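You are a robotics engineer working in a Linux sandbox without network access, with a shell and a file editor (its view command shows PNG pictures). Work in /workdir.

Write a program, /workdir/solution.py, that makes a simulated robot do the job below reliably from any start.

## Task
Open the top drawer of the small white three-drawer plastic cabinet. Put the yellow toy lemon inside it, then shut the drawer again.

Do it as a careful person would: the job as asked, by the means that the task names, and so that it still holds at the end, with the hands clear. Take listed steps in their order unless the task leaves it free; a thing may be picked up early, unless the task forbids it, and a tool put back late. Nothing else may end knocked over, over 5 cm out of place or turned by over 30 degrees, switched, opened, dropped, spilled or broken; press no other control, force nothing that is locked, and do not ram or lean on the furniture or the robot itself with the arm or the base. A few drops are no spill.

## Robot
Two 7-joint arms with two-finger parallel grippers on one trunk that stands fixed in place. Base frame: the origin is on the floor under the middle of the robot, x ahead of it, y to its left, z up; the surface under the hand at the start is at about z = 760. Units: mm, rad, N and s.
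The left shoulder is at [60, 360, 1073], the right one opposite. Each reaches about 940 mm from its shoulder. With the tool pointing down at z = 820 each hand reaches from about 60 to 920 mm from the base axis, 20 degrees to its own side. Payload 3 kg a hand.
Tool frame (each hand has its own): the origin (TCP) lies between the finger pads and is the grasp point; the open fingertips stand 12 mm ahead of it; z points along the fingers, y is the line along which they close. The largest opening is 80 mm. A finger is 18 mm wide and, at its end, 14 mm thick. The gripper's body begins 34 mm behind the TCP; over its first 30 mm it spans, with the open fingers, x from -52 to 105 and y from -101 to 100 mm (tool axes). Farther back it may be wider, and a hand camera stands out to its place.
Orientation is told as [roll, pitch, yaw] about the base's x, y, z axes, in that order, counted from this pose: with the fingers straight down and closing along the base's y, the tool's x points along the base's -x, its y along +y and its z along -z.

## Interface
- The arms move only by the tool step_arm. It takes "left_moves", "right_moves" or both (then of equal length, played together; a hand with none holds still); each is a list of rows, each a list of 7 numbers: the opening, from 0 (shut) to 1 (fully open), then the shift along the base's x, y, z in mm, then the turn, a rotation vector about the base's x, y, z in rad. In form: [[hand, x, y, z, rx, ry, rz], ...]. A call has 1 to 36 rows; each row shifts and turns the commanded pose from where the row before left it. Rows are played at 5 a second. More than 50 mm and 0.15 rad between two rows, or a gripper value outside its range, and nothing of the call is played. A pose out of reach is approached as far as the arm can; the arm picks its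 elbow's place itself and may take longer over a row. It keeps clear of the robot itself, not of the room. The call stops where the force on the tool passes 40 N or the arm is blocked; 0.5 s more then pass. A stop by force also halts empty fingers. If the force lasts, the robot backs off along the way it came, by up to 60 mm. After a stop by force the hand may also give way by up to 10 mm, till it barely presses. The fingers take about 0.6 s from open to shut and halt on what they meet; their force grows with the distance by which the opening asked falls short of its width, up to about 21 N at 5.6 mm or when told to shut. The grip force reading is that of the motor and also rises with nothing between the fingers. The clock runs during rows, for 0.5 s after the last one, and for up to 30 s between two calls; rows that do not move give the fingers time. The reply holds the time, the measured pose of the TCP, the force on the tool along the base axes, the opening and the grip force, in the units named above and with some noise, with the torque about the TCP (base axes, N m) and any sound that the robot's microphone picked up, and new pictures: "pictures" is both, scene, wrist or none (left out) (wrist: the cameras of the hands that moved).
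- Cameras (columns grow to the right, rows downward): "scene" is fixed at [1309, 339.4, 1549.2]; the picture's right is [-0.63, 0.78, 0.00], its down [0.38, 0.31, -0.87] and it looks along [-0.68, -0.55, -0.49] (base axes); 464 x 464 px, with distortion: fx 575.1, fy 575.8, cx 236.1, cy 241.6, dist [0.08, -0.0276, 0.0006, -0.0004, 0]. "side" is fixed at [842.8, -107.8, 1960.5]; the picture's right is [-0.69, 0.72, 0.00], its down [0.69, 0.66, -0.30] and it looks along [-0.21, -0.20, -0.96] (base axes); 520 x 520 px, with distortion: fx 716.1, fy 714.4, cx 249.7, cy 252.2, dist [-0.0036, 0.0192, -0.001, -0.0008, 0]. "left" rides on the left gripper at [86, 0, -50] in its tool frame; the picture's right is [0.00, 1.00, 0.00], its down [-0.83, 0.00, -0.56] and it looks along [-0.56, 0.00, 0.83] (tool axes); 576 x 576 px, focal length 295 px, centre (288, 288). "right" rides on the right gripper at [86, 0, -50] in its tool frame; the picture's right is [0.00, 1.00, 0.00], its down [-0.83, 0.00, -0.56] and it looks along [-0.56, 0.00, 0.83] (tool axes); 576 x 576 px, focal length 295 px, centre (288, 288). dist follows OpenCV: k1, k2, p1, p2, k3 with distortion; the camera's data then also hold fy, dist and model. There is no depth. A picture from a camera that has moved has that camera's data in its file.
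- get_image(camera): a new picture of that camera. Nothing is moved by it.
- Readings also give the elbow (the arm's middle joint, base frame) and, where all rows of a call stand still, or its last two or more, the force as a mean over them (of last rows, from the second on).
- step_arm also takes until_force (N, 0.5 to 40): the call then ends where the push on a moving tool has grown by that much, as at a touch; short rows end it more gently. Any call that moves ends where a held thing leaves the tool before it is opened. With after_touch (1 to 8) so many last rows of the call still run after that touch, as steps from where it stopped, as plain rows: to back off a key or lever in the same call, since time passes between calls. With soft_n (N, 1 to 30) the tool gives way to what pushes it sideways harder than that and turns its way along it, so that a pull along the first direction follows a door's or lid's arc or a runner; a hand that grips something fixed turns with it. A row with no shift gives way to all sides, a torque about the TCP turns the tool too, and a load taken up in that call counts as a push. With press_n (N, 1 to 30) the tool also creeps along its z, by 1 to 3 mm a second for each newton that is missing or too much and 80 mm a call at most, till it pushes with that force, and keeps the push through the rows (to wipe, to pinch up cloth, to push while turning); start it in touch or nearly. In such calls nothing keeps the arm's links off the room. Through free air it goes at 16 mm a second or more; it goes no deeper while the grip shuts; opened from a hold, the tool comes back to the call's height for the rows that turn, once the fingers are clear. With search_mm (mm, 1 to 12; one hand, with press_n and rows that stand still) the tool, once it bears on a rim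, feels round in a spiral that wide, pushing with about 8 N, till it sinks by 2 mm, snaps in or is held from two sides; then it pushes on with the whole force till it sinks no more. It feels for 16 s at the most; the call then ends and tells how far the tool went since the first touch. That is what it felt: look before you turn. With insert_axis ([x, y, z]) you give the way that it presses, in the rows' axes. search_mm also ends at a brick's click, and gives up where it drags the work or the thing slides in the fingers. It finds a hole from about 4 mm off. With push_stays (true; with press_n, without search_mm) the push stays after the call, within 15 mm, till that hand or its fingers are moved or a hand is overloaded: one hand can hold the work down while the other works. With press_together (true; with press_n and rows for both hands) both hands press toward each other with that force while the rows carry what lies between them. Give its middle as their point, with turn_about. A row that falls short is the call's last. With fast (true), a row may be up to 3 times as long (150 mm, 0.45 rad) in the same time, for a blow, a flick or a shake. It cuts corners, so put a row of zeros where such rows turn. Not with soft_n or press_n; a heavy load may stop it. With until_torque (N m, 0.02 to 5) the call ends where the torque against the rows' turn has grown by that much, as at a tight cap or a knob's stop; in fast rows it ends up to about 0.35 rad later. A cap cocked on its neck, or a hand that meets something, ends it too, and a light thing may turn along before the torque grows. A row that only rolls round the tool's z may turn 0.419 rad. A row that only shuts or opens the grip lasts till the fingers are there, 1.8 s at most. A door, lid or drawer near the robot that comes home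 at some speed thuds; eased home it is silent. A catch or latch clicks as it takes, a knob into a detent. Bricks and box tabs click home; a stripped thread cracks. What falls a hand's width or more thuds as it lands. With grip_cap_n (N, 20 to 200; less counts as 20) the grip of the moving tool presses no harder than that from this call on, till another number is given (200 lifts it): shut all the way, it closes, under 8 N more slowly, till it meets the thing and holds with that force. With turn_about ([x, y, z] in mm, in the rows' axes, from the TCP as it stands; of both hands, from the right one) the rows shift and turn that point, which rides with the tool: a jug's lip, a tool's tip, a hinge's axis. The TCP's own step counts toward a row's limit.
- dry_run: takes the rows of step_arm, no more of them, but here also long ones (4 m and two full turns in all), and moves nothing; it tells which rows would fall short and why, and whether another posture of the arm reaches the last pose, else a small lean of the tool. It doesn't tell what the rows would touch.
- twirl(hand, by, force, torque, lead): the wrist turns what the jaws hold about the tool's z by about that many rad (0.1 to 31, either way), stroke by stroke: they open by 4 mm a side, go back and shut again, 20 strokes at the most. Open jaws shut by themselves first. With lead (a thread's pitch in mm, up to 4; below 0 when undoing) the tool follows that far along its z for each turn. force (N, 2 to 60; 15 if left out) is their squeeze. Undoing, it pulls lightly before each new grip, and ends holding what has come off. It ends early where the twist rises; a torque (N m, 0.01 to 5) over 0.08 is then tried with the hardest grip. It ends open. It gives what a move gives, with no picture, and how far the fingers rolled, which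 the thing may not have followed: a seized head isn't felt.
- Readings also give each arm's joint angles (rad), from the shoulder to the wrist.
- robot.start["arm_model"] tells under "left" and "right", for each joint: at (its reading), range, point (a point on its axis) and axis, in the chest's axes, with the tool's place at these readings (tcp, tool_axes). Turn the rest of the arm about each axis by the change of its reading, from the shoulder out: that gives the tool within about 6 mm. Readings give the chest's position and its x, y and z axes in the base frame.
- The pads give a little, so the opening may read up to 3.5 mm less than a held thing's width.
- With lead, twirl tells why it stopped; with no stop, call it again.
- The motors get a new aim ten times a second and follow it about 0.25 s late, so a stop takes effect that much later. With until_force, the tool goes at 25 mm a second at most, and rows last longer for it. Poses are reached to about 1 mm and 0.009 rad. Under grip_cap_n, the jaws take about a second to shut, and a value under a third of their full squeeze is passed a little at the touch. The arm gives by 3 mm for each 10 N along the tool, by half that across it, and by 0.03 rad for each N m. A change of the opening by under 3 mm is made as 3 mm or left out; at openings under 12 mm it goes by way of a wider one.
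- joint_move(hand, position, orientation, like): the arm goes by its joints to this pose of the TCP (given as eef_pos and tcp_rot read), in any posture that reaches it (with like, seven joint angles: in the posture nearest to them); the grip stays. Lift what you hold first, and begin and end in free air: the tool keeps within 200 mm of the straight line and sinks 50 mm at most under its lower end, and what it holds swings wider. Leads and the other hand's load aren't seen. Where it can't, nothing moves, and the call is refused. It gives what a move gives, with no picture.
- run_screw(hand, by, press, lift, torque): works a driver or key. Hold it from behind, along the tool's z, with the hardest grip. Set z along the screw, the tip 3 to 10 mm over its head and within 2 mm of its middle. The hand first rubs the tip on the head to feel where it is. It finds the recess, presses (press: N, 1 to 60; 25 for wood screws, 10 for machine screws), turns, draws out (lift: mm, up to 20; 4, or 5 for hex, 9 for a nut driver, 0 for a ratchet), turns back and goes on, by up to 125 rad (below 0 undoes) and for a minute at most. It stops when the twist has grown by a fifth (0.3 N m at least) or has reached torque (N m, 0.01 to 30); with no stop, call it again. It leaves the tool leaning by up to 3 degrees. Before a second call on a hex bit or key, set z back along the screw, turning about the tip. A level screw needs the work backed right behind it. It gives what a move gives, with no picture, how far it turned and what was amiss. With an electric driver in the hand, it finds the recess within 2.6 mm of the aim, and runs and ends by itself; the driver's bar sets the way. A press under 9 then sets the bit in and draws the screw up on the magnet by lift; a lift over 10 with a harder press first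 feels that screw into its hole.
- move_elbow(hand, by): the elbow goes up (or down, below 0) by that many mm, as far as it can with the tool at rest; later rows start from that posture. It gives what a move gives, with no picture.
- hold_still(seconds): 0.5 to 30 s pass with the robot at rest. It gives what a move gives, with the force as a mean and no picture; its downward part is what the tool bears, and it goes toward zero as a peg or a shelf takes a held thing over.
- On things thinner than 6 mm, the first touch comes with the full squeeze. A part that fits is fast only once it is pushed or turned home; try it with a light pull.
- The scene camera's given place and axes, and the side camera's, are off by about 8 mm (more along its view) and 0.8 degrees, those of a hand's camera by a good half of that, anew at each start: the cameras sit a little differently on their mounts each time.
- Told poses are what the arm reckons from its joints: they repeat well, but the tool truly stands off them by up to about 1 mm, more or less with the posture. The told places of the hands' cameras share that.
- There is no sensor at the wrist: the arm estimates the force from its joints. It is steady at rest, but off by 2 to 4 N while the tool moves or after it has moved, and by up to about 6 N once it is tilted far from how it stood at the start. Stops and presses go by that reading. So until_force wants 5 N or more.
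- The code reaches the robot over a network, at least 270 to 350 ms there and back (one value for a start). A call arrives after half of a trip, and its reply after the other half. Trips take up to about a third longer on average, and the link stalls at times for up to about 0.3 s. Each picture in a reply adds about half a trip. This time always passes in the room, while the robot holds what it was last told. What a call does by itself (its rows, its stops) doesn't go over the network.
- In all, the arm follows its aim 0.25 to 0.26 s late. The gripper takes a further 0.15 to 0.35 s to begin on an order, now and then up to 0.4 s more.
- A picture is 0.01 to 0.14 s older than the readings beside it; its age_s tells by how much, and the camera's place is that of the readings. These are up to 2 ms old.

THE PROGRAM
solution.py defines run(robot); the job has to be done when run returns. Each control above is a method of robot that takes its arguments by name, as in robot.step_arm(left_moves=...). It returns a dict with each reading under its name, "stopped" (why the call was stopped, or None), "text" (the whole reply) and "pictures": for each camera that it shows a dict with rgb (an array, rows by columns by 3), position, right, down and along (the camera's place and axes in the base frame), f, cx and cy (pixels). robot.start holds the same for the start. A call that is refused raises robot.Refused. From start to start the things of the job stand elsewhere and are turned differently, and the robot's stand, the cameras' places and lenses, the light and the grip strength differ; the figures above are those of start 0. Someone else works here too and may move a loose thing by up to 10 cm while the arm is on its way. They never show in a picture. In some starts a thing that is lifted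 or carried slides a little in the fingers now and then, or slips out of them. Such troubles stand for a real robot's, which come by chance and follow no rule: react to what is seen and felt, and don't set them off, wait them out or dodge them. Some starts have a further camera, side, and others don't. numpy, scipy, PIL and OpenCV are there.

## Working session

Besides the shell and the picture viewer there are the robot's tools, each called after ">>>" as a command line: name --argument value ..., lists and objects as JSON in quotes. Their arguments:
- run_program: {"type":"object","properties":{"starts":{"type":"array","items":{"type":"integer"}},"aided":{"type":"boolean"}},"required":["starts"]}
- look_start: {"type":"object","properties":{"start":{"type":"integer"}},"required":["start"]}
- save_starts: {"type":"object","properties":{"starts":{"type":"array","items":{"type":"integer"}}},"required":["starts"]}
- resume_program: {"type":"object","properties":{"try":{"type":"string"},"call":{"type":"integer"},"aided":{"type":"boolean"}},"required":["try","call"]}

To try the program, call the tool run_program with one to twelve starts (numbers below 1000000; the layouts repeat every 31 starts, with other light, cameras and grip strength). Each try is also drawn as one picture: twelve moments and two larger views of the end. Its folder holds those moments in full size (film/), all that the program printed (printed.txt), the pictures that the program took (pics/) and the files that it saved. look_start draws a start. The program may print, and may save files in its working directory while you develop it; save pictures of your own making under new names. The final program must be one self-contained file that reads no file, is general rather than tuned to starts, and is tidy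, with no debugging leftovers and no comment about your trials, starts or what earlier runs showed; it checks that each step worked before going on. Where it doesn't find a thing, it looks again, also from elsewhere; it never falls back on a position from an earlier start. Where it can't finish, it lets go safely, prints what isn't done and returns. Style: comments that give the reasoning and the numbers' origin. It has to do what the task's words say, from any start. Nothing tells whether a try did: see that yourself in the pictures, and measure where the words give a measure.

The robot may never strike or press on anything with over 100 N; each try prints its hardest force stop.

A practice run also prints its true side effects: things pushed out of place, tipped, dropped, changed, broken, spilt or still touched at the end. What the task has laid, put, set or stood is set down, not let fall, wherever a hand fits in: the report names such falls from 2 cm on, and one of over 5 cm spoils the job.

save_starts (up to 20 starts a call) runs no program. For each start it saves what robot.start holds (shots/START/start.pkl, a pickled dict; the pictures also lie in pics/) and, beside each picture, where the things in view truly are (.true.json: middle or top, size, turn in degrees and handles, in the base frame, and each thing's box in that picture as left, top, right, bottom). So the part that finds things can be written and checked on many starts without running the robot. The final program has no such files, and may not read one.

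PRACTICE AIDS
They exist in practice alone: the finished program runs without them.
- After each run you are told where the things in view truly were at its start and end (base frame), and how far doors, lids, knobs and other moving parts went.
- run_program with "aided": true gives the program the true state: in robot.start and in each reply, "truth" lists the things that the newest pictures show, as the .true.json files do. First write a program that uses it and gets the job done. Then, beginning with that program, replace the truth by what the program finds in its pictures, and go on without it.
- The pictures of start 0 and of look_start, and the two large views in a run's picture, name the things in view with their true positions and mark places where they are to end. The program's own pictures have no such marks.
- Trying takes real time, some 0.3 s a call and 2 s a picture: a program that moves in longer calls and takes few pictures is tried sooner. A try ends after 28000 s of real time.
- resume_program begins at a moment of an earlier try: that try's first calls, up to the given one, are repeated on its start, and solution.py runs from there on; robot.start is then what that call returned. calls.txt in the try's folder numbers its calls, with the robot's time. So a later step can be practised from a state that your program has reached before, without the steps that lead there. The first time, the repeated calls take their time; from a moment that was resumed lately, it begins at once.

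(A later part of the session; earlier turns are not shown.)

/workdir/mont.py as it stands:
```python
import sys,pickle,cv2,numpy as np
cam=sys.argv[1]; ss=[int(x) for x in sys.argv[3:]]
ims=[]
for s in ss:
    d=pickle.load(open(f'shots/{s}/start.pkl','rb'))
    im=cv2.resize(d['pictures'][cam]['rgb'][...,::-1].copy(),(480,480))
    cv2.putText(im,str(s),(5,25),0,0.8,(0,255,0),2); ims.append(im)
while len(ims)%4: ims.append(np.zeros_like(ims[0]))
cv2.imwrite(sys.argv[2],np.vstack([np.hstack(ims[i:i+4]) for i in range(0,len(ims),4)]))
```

View /workdir/v/m_right.png

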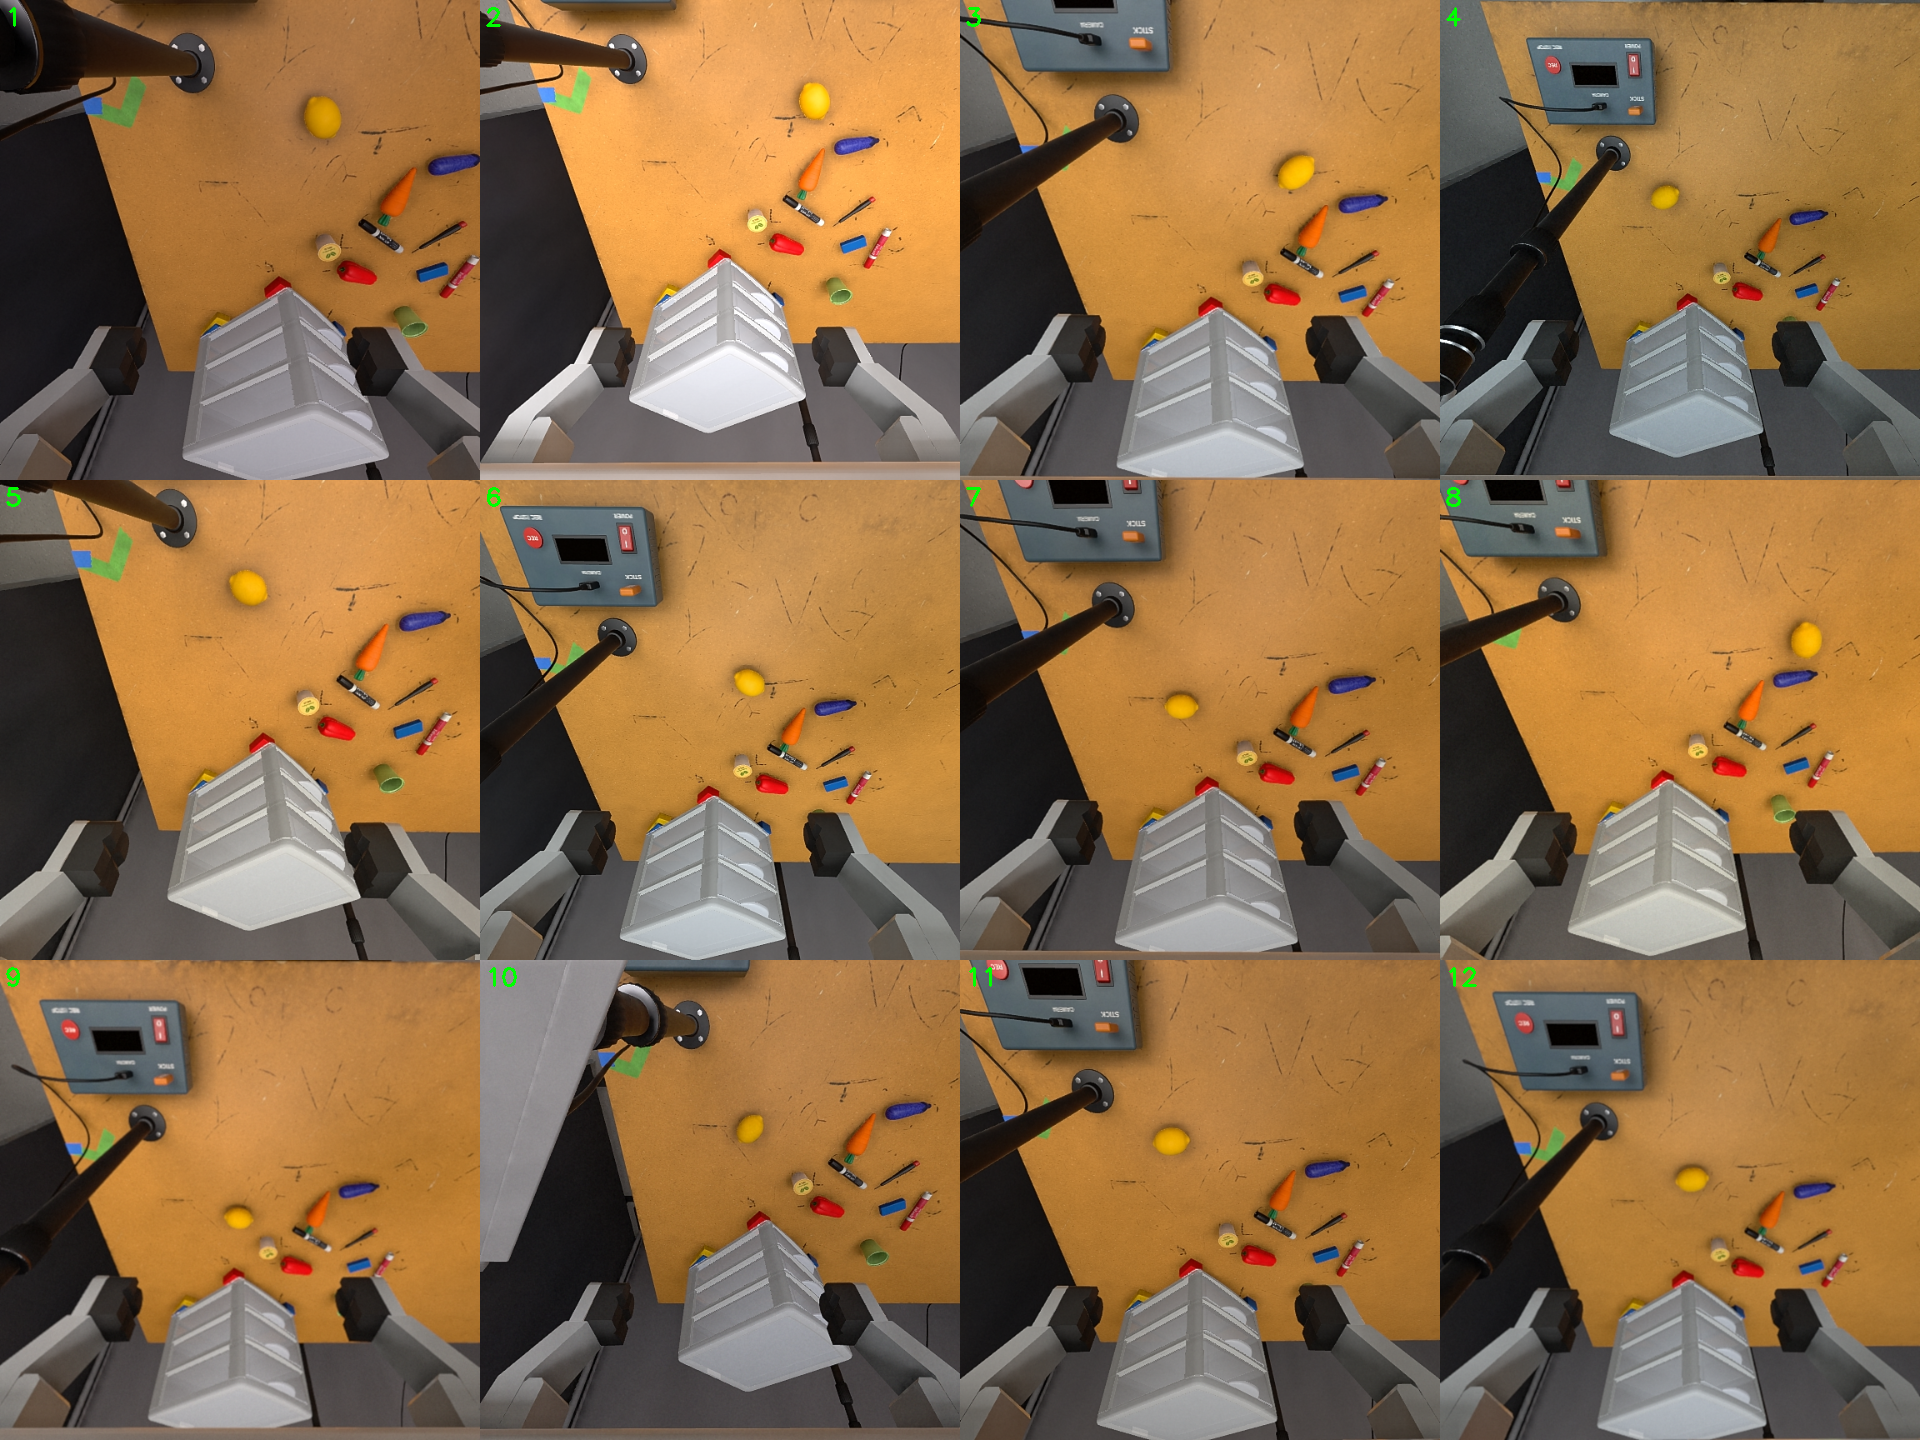

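View /workdir/v/m_scene.png

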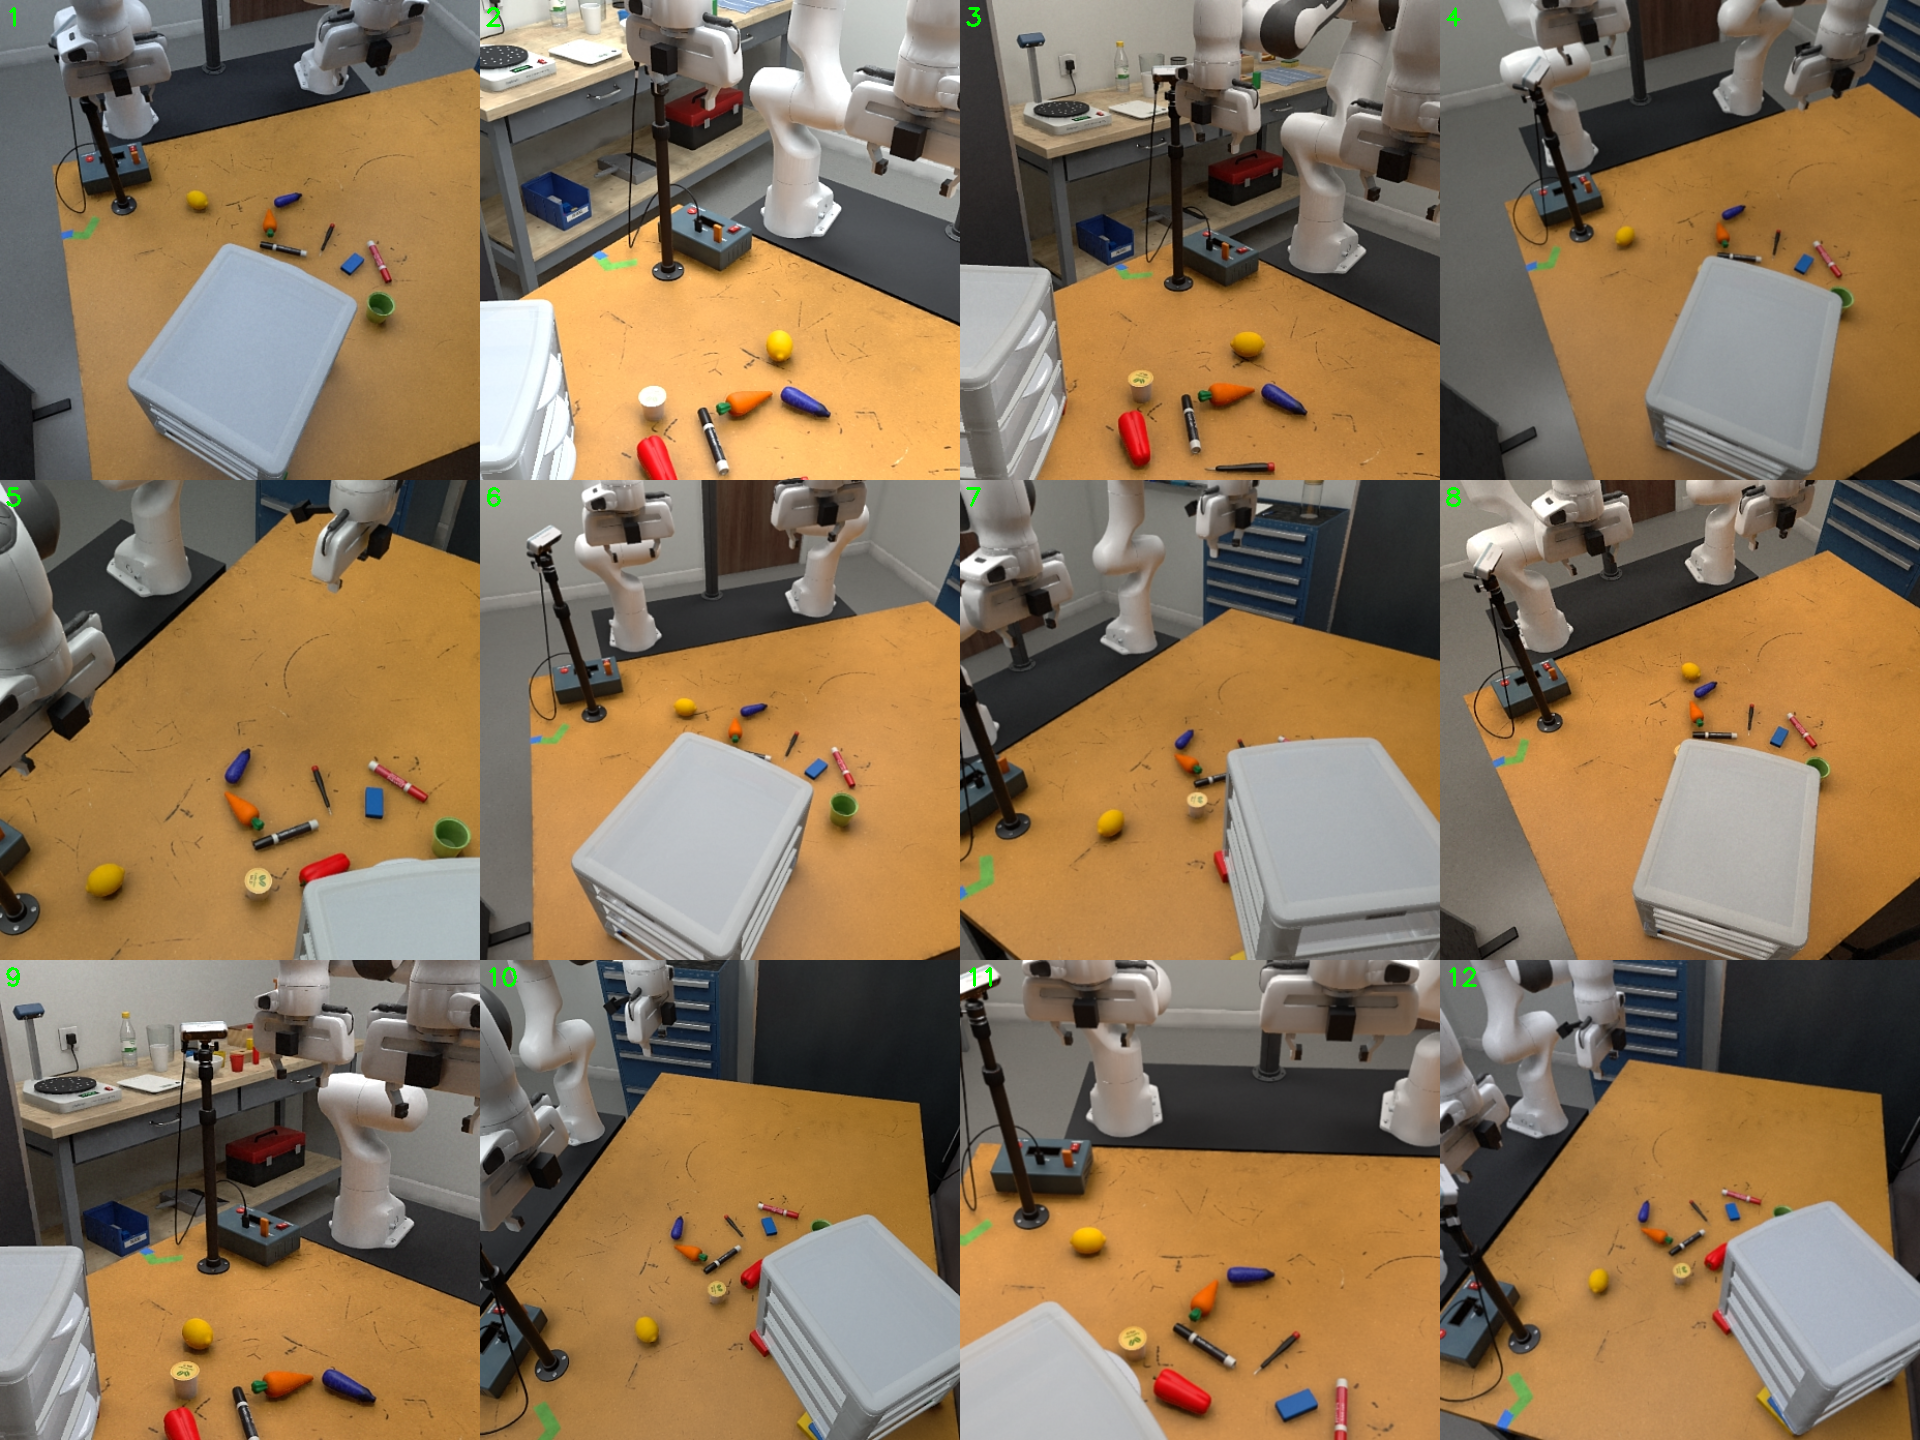

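View /workdir/v/m_left.png

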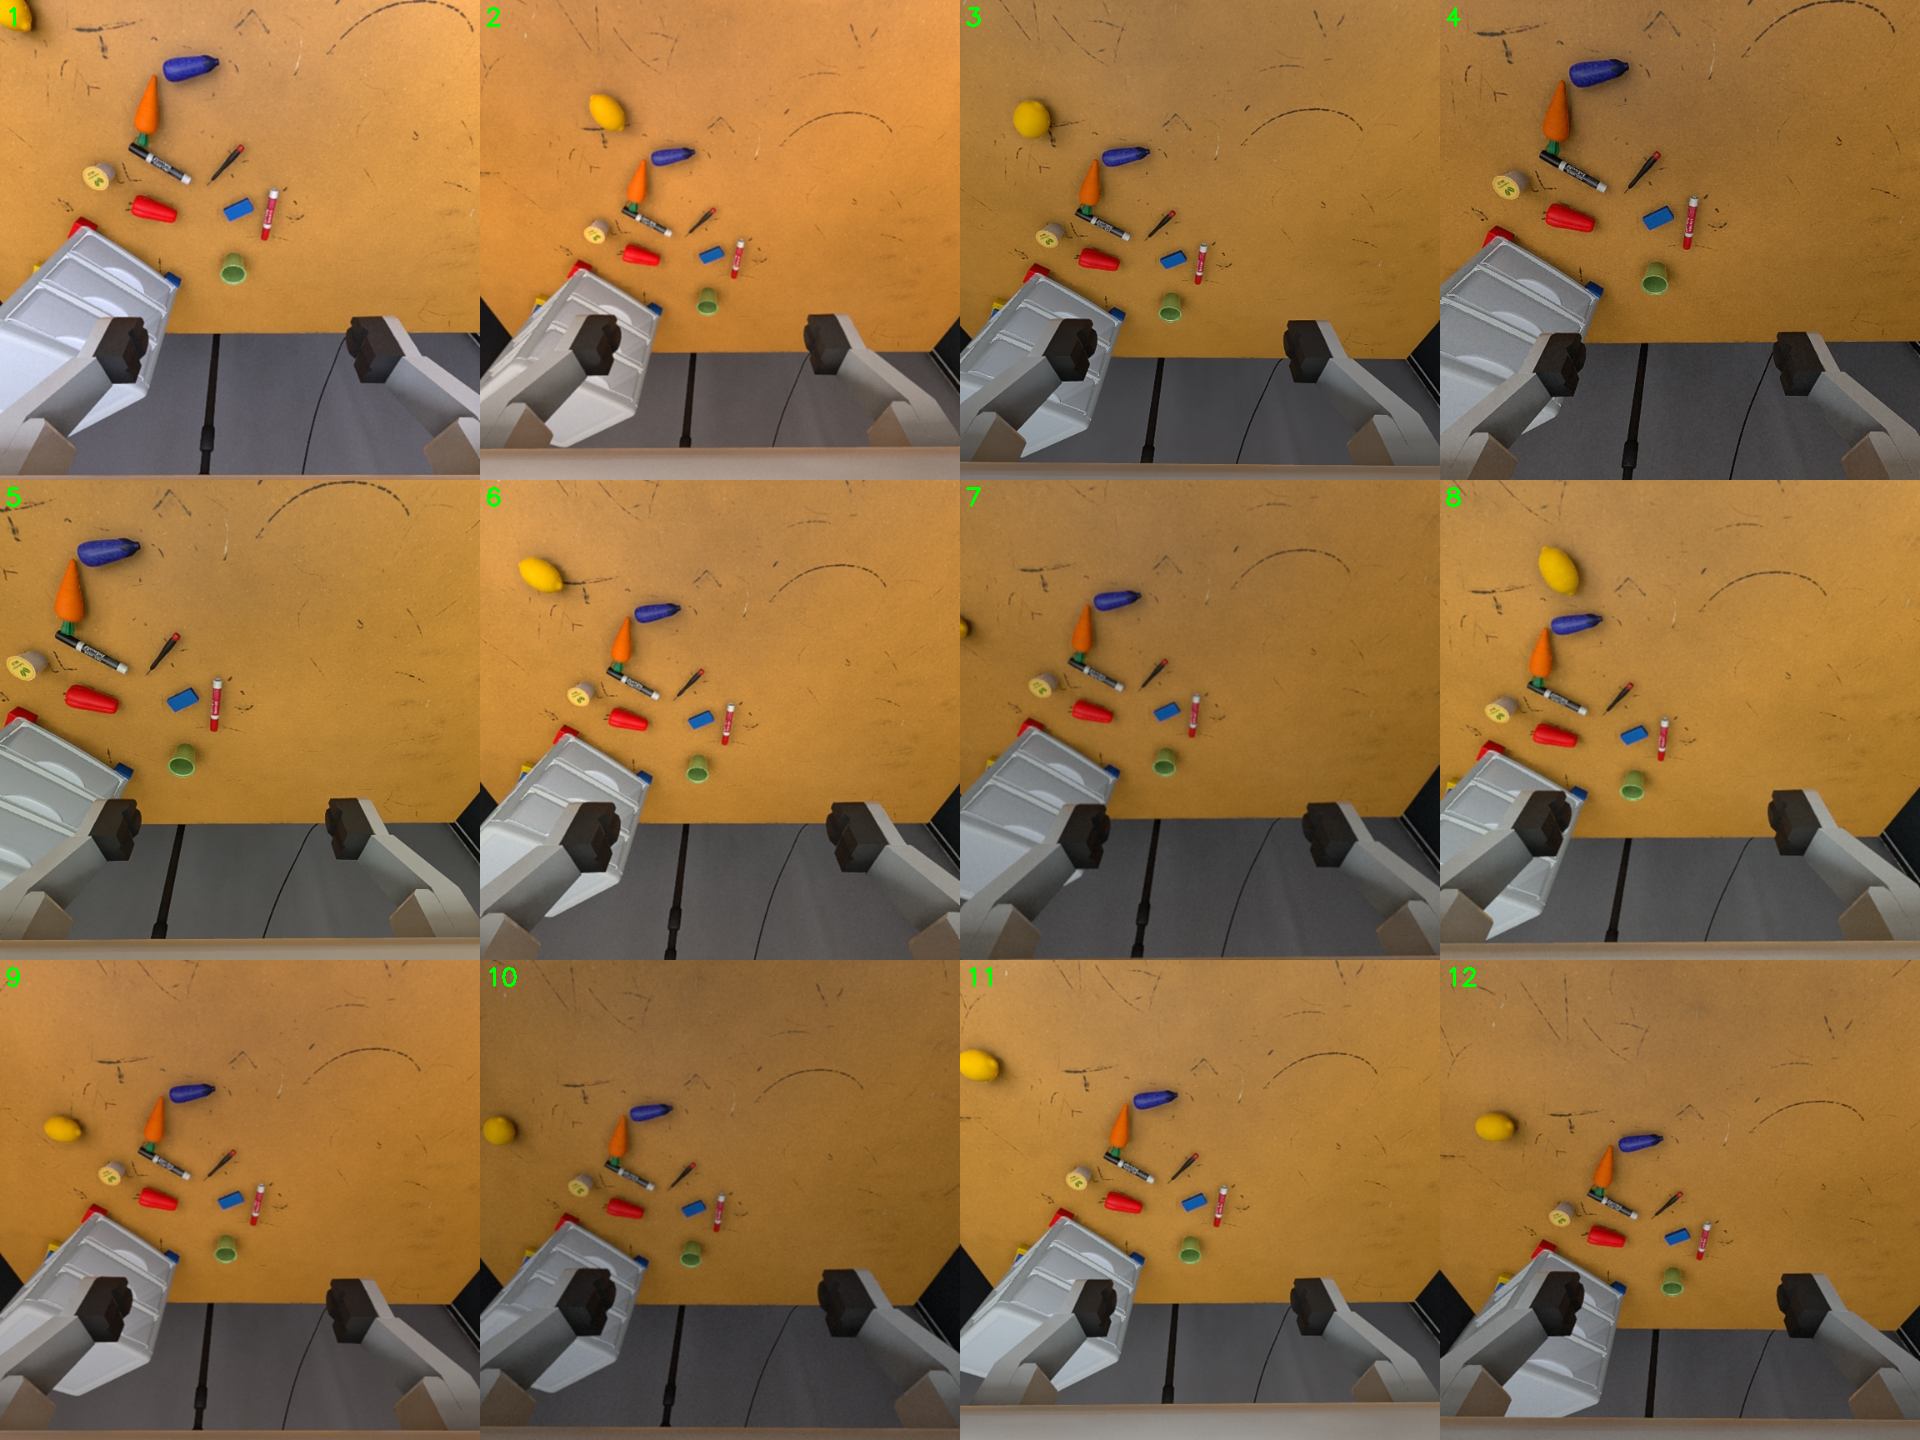

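```bash
cd /workdir; python3 - <<'E'
import cv2,numpy as np
def crop(s,c,x0,y0,x1,y1,H=700):
    im=cv2.imread(f'shots/{s}/pics/000_{c}.png')[y0:y1,x0:x1]
    k=H/im.shape[0]
    return cv2.resize(im,None,fx=k,fy=k,interpolation=cv2.INTER_CUBIC)[:H]
a=crop(3,'scene',0,230,140,464); b=crop(9,'scene',0,250,140,464); c=crop(2,'right',170,290,410,530)
cv2.imwrite('v/z.png',np.hstack([a,b,c]))
E
python3 mont.py side v/m_side.png 1 2 3 4 5 6 7 8
```

```text
(no output)
```

View /workdir/v/z.png

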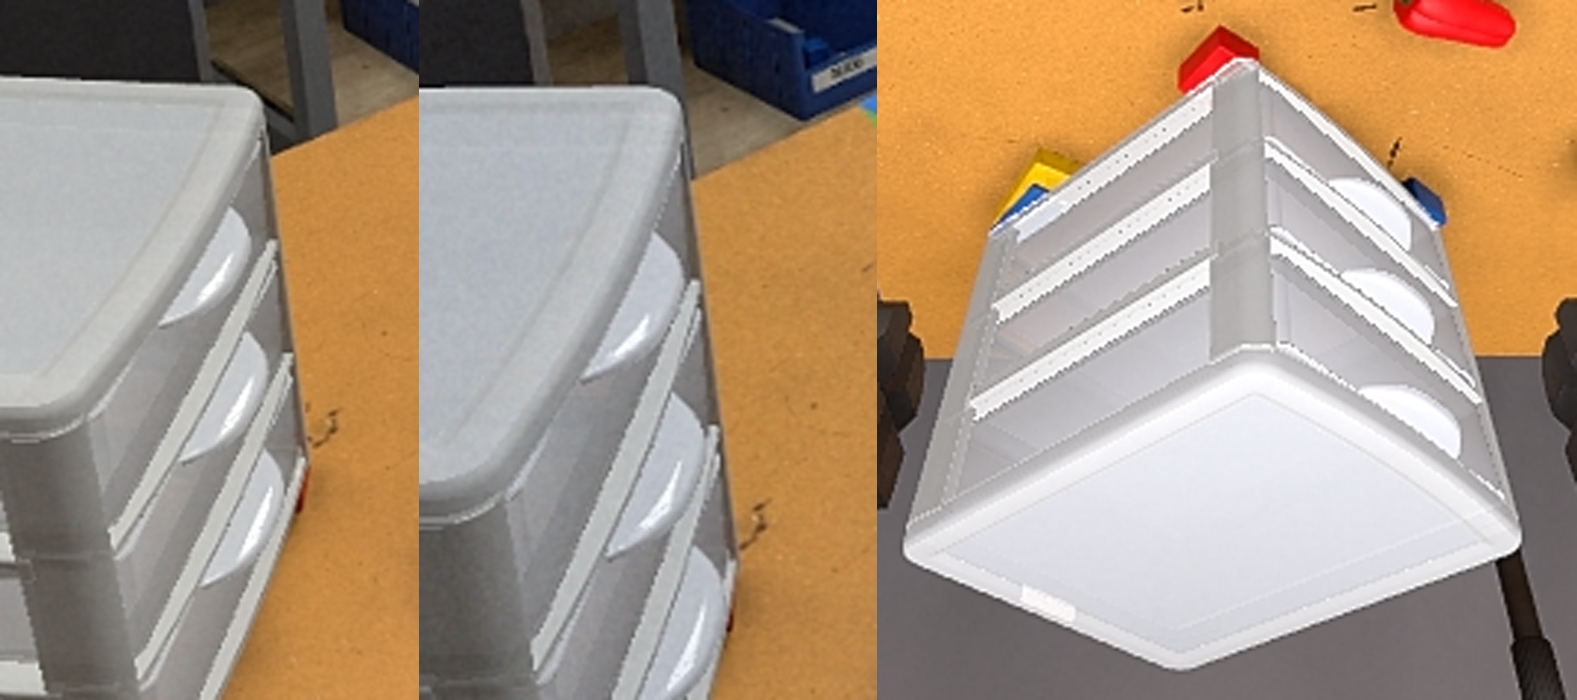

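View /workdir/v/m_side.png

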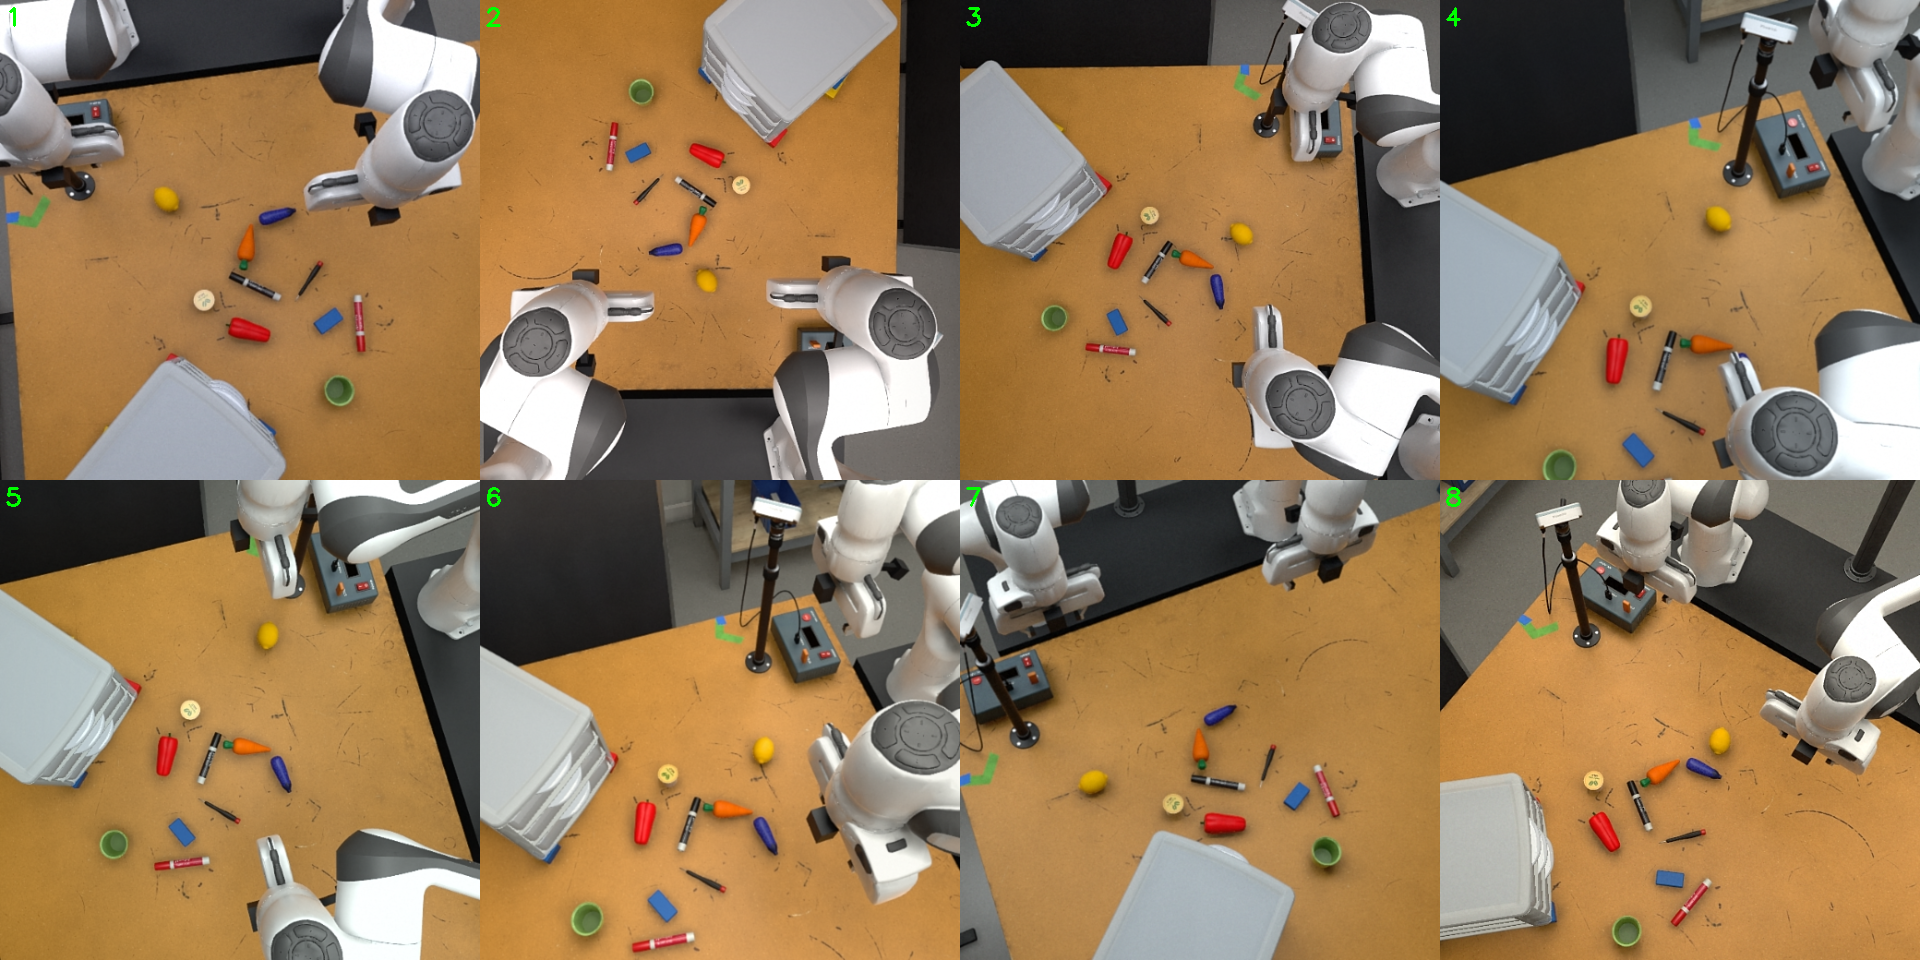

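```bash
cd /workdir; mkdir -p dev; cat > dev/base.py <<'E'
import numpy as np, cv2
from scipy.spatial.transform import Rotation as Rot
from scipy.optimize import least_squares
R0=np.diag([-1.,1.,-1.])
def unit(v):
    v=np.asarray(v,float); return v/np.linalg.norm(v)
def rpy2R(r): return Rot.from_euler('xyz',r).as_matrix()@R0
def R2rpy(R): return Rot.from_matrix(R@R0.T).as_euler('xyz')
def rv(v): return Rot.from_rotvec(v).as_matrix()
def frame(z,x):
    z=unit(z); x=np.asarray(x,float); x=unit(x-z*(x@z)); return np.column_stack([x,np.cross(z,x),z])
class Arm:
    def __init__(s,start,h):
        m=start['arm_model'][h]; s.h=h
        C=np.array(start['chest axes']).T; c=np.array(start['chest position'])
        s.q0=np.array(m['at']); s.lim=np.array(m['range'])
        s.pt=np.array(m['point'])@C.T+c; s.ax=np.array([unit(a) for a in np.array(m['axis'])@C.T])
        s.tcp=C@np.array(m['tcp'])+c
        s.R=Rot.from_matrix(C@np.array(m['tool_axes']).T).as_matrix()
    def fk(s,q):
        R=np.eye(3); t=np.zeros(3); P=[];A=[]
        for i in range(7):
            P.append(R@s.pt[i]+t); A.append(R@s.ax[i])
            Ri=rv(s.ax[i]*(q[i]-s.q0[i]))
            t=t+R@(s.pt[i]-Ri@s.pt[i]); R=R@Ri
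        return R@s.tcp+t,R@s.R,np.array(P),np.array(A)
    def ik(s,p,R,q,w=1.0):
        q=np.clip(q,s.lim[:,0]+1e-3,s.lim[:,1]-1e-3)
        def f(x):
            a,B,_,_=s.fk(x)
            return np.r_[a-p,300*Rot.from_matrix(B@R.T).as_rotvec(),w*(x-q)]
        r=least_squares(f,q,bounds=(s.lim[:,0],s.lim[:,1]))
        return r.x,np.linalg.norm(r.fun[:6])
class Hand:
    def __init__(s,robot,h,st):
        s.r=robot;s.h=h;s.st=st;s.g=min(1,st[h+'_opening']/80)
    @property
    def p(s): return np.array(s.st[s.h+'_eef_pos'])
    @property
    def R(s): return rpy2R(s.st[s.h+'_tcp_rot'])
    @property
    def q(s): return np.array(s.st[s.h+'_joint angles'])
    def rows(s,p,R,step,turn=0.12):
        d=np.asarray(p,float)-s.p; w=Rot.from_matrix(R@s.R.T).as_rotvec()
        n=int(max(1,np.ceil(np.linalg.norm(d)/step),np.ceil(np.linalg.norm(w)/turn)))
        return [[s.g,*map(float,d/n),*map(float,w/n)]]*n
    def go(s,p,R=None,step=35,g=None,**kw):
        if g is not None: s.g=g
        rows=s.rows(p,s.R if R is None else R,step)
        for i in range(0,len(rows),36):
            s.st=s.r.step_arm(**{s.h+'_moves':rows[i:i+36]},**kw)
            if s.st['stopped']: break
        s.show(p)
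        return s.st
    def show(s,p=None):
        h=s.h;t=s.st
        print(h,'t',t['time_s'],'p',s.p,'rot',t[h+'_tcp_rot'],'F',t[h+'_contact_force'],'o',t[h+'_opening'],t[h+'_grasp_force'],'q',s.q,'el',t[h+'_elbow'],'stop',t['stopped'], '' if p is None else 'err %.1f'%np.linalg.norm(s.p-p))
    def grip(s,g,n=4,**kw):
        s.g=g; s.st=s.r.step_arm(**{s.h+'_moves':[[g,0,0,0,0,0,0]]*n},**kw); s.show(); return s.st
def dirv(az,el):
    az,el=np.radians([az,el]); return np.array([np.cos(az)*np.cos(el),np.sin(az)*np.cos(el),np.sin(el)])
def project(c,P):
    P=np.atleast_2d(P)-c['position']; z=P@c['along']; x=P@c['right']/z; y=P@c['down']/z
    if 'dist' in c:
        k1,k2,p1,p2,k3=c['dist']; r2=x*x+y*y; k=1+k1*r2+k2*r2**2+k3*r2**3
        x,y=x*k+2*p1*x*y+p2*(r2+2*x*x),y*k+p1*(r2+2*y*y)+2*p2*x*y
    return np.column_stack([c['cx']+c['f']*x,c['cy']+c.get('fy',c['f'])*y])
E
cat > dev/t1.py <<'E'
import sys; sys.path.insert(0,'/workdir/dev')
from base import *
import pickle
np.set_printoptions(precision=2,suppress=True,linewidth=200)
d=pickle.load(open('/workdir/shots/0/start.pkl','rb'))
A=Arm(d,'right')
for s in (0,1,2,10):
    e=pickle.load(open(f'/workdir/shots/{s}/start.pkl','rb'))
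    print(A.fk(np.array(e['right_joint angles']))[0],e['right_eef_pos'],e['right_joint angles'],e['right_elbow'], e['pictures']['right']['f'], e['pictures']['right'].keys())
for dy in (0,100):
  H=np.array([939,-257+dy,1023.])
  for az in (-48,-35,-25,-15):
    for el in (0,-15,-30):
      for sg in (1,-1):
        z=dirv(az,el); R=frame(z,sg*dirv(az+90,0))
        best=None
        for q0 in ([0.3,0.5,0,1.2,0,2.5,sg*1.5],[0.3,0.8,1.0,1.2,0,2.5,0],[0.3,0.8,-1.0,1.2,0,2.5,0],[0.3,0.8,0,1.2,1.5,2.5,0],[0.3,0.8,0,1.2,-1.5,2.5,0]):
            q,e=A.ik(H,R,np.array(q0))
            if best is None or e<best[1]-0.1: best=(q,e)
        print(dy,az,el,sg,best[0],'%.1f'%best[1],A.fk(best[0])[2][3])
E
python3 dev/t1.py
```

```text
[ 379.13 -365.45 1158.67] [378.9, -365.3, 1158.9] [0.005, -0.771, -0.017, 2.531, -0.012, 1.384, -0.003] [-101.0, -362.0, 1357.0] 294.6 dict_keys(['position', 'right', 'down', 'along', 'f', 'cx', 'cy', 'age_s', 'rgb'])
[ 525.75 -371.59 1160.42] [525.8, -371.2, 1160.6] [-0.023, -0.298, -0.002, 2.162, 0.0, 1.276, -0.023] [46.0, -359.9, 1399.1] 294.6 dict_keys(['position', 'right', 'down', 'along', 'f', 'cx', 'cy', 'age_s', 'rgb'])
[ 547.29 -279.93 1252.75] [547.0, -280.2, 1252.2] [0.056, -0.204, 0.094, 1.831, 0.019, 1.511, 0.147] [76.1, -351.0, 1399.0] 294.6 dict_keys(['position', 'right', 'down', 'along', 'f', 'cx', 'cy', 'age_s', 'rgb'])
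[ 527.18 -440.87 1254.74] [527.3, -441.1, 1254.4] [-0.094, -0.262, -0.066, 1.885, -0.017, 1.517, -0.157] [56.9, -365.1, 1399.8] 294.6 dict_keys(['position', 'right', 'down', 'along', 'f', 'cx', 'cy', 'age_s', 'rgb'])
0 -48 0 1 [ 0.32  1.16 -0.06  0.79 -1.69  1.14 -2.73] 0.0 [ 368.41 -264.59 1123.09]
0 -48 0 -1 [ 0.54  1.24 -0.63  0.8  -1.18  0.96  0.39] 0.0 [ 359.77 -236.71 1113.96]
0 -48 -15 1 [ 0.23  1.12  0.11  0.77 -1.54  1.09 -2.92] 0.0 [ 369.97 -279.18 1137.14]
0 -48 -15 -1 [ 0.51  1.18 -0.59  0.8  -0.89  0.88  0.16] 0.0 [ 359.81 -244.14 1131.6 ]
0 -48 -30 1 [ 0.17  1.17  0.23  0.62 -1.3   1.11 -3.17] 0.1 [ 373.94 -285.25 1123.79]
0 -48 -30 -1 [ 0.44  1.18 -0.52  0.68 -0.58  0.93 -0.13] 0.0 [ 366.7  -260.93 1126.45]
0 -35 0 1 [ 0.26  0.99 -0.04  1.07 -1.93  0.93 -2.53] 0.0 [ 359.55 -283.3  1178.42]
0 -35 0 -1 [ 0.41  1.01 -0.32  1.05 -1.74  0.83  0.64] 0.0 [ 354.12 -259.57 1173.7 ]
0 -35 -15 1 [ 0.13  0.96  0.15  1.04 -1.73  0.85 -2.81] 0.0 [ 361.38 -307.99 1187.8 ]
0 -35 -15 -1 [ 0.47  1.01 -0.49  1.05 -1.24  0.61  0.31] 0.0 [ 350.27 -255.72 1180.73]
0 -35 -30 1 [ 0.02  0.99  0.35  0.97 -1.48  0.86 -3.13] 0.0 [ 366.12 -326.1  1181.87]
0 -35 -30 -1 [ 0.52  1.03 -0.61  1.03 -0.58  0.55 -0.19] 0.0 [ 349.55 -249.81 1176.72]
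0 -25 0 1 [ 0.24  0.92 -0.08  1.15 -2.12  0.76 -2.37] 0.0 [ 354.6  -293.39 1197.48]
0 -25 0 -1 [ 0.22  0.92 -0.04  1.15 -2.13  0.77  0.77] 0.0 [ 355.2  -296.46 1197.65]
0 -25 -15 1 [ 0.09  0.91  0.13  1.12 -1.85  0.64 -2.74] 0.0 [ 357.32 -323.   1203.17]
0 -25 -15 -1 [ 0.3   0.92 -0.24  1.11 -1.62  0.5   0.43] 0.0 [ 352.4  -290.23 1200.88]
0 -25 -30 1 [ 0.81  1.39 -1.27  1.12  0.83  0.38  2.08] 0.0 [ 334.05 -185.12 1105.81]
0 -25 -30 -1 [ 0.65  1.09 -0.85  1.18 -0.12  0.27 -0.55] 0.0 [ 340.79 -225.01 1171.39]
0 -15 0 1 [ 0.25  0.9  -0.14  1.17 -2.34  0.6  -2.16] 0.0 [ 352.23 -298.41 1205.38]
0 -15 0 -1 [ 0.02  0.9   0.22  1.2  -2.48  0.71  0.85] 0.0 [ 357.31 -336.66 1206.3 ]
0 -15 -15 1 [ 0.76  1.34 -1.07  1.22  0.63 -0.12  2.08] 0.0 [ 340.11 -195.4  1107.68]
0 -15 -15 -1 [ 0.05  0.9   0.12  1.12 -2.01  0.43  0.49] 0.0 [ 357.48 -336.32 1205.86]
0 -15 -30 1 [ 0.65  1.09 -0.81  1.23  0.31  0.1   2.08] 0.0 [ 340.71 -222.66 1168.32]
0 -15 -30 -1 [ 0.61  1.06 -0.76  1.24  0.13  0.09 -0.93] 0.0 [ 342.06 -231.61 1176.45]
100 -48 0 1 [ 0.17  1.55  1.26  0.46 -2.86  1.42 -3.02] 17.5 [ 358.98 -229.41 1055.53]
100 -48 0 -1 [ 0.67  1.63 -1.56  0.47 -0.02  1.01  0.07] 17.5 [ 359.08 -229.94 1053.52]
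100 -48 -15 1 [ 0.15  1.57  1.55  0.46 -2.86  1.42 -3.17] 17.9 [ 360.49 -231.75 1073.17]
100 -48 -15 -1 [ 0.65  1.5  -1.29  0.47 -0.02  1.01 -0.08] 17.8 [ 360.46 -231.68 1071.05]
100 -48 -30 1 [ 0.6   1.38 -1.    0.47 -0.04  1.05 -3.35] 23.5 [ 362.27 -236.92 1088.12]
100 -48 -30 -1 [ 0.6   1.39 -1.03  0.47 -0.01  1.05 -0.22] 23.6 [ 362.21 -236.75 1087.87]
100 -35 0 1 [ 0.4   1.17 -0.07  0.76 -1.75  1.   -2.71] 0.0 [ 360.31 -240.24 1120.03]
100 -35 0 -1 [ 0.61  1.24 -0.62  0.77 -1.25  0.83  0.42] 0.0 [ 350.72 -215.94 1111.45]
100 -35 -15 1 [ 0.31  1.14  0.11  0.74 -1.57  0.95 -2.95] 0.0 [ 363.67 -254.15 1130.57]
100 -35 -15 -1 [ 0.58  1.19 -0.6   0.77 -0.91  0.75  0.13] 0.0 [ 351.75 -222.77 1125.88]
100 -35 -30 1 [ 0.28  1.22  0.21  0.54 -1.26  0.99 -3.28] 0.1 [ 367.55 -254.56 1105.1 ]
100 -35 -30 -1 [ 0.5   1.22 -0.5   0.61 -0.56  0.84 -0.22] 0.0 [ 361.45 -240.21 1111.97]
100 -25 0 1 [ 0.36  1.05 -0.06  0.96 -1.94  0.84 -2.54] 0.0 [ 356.62 -254.07 1159.78]
100 -25 0 -1 [ 0.5   1.08 -0.35  0.95 -1.73  0.73  0.63] 0.0 [ 349.95 -233.41 1154.52]
100 -25 -15 1 [ 0.23  1.02  0.14  0.93 -1.72  0.76 -2.86] 0.0 [ 361.42 -276.41 1167.27]
100 -25 -15 -1 [ 0.58  1.09 -0.58  0.95 -1.11  0.5   0.23] 0.0 [ 345.96 -227.06 1158.42]
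100 -25 -30 1 [ 0.14  1.07  0.35  0.84 -1.44  0.8  -3.23] 0.0 [ 367.44 -289.39 1157.94]
100 -25 -30 -1 [ 0.56  1.09 -0.57  0.91 -0.54  0.53 -0.28] 0.0 [ 348.37 -231.19 1156.64]
100 -15 0 1 [ 0.34  0.99 -0.11  1.03 -2.14  0.66 -2.36] 0.0 [ 354.35 -263.68 1176.98]
100 -15 0 -1 [ 0.3   0.99 -0.03  1.03 -2.18  0.69  0.76] 0.0 [ 356.09 -270.   1177.69]
100 -15 -15 1 [ 0.19  0.98  0.12  1.   -1.84  0.55 -2.8 ] 0.0 [ 360.9  -291.9  1180.43]
100 -15 -15 -1 [ 0.44  1.01 -0.38  0.99 -1.48  0.37  0.37] 0.0 [ 351.89 -254.85 1175.36]
100 -15 -30 1 [ 0.82  1.34 -1.15  1.01  0.7   0.34  2.08] 0.0 [ 330.17 -180.22 1111.07]
100 -15 -30 -1 [ 0.65  1.1  -0.73  1.06 -0.19  0.27 -0.59] 0.0 [ 340.56 -217.59 1161.07]
```

```bash
cd /workdir; cat > dev/e1.py <<'E'
def run(robot):
    np.set_printoptions(precision=2,suppress=True,linewidth=200)
    st=robot.start
    print(st.keys())
    T={t['name']:t for t in st['truth']} if isinstance(st['truth'],list) else st['truth']
    print(T)
    H=np.array([939,-257,1023.]); a=dirv(132,0); l=dirv(222,0); up=np.array([0,0,1.])
    L=Hand(robot,'left',st); L.go([480,300,1200])
    h=Hand(robot,'right',L.st)
    h.go([420,-250,1200]); h.go([620,-200,1200],pictures='both')
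    h.go(H+a*200+up*120,frame(dirv(-35,-60),-up),pictures='both')
    h.go(H+a*150+up*60,frame(dirv(-40,-30),-up),pictures='wrist')
    h.go(H+a*120+up*30,frame(dirv(-40,-5),-up),pictures='both')
    h.go(H+a*60+up*30,frame(dirv(-40,-5),-up),pictures='wrist')
    h.go(H+a*120,frame(dirv(-40,-5),-up))
    h.go(H+a*120,frame(dirv(-35,0),dirv(55,0)),pictures='both')
    h.go(H+a*50,frame(dirv(-35,0),dirv(55,0)),pictures='both')
    print(h.st['text'])
E
cat dev/base.py dev/e1.py > solution.py
```

```text
(no output)
```

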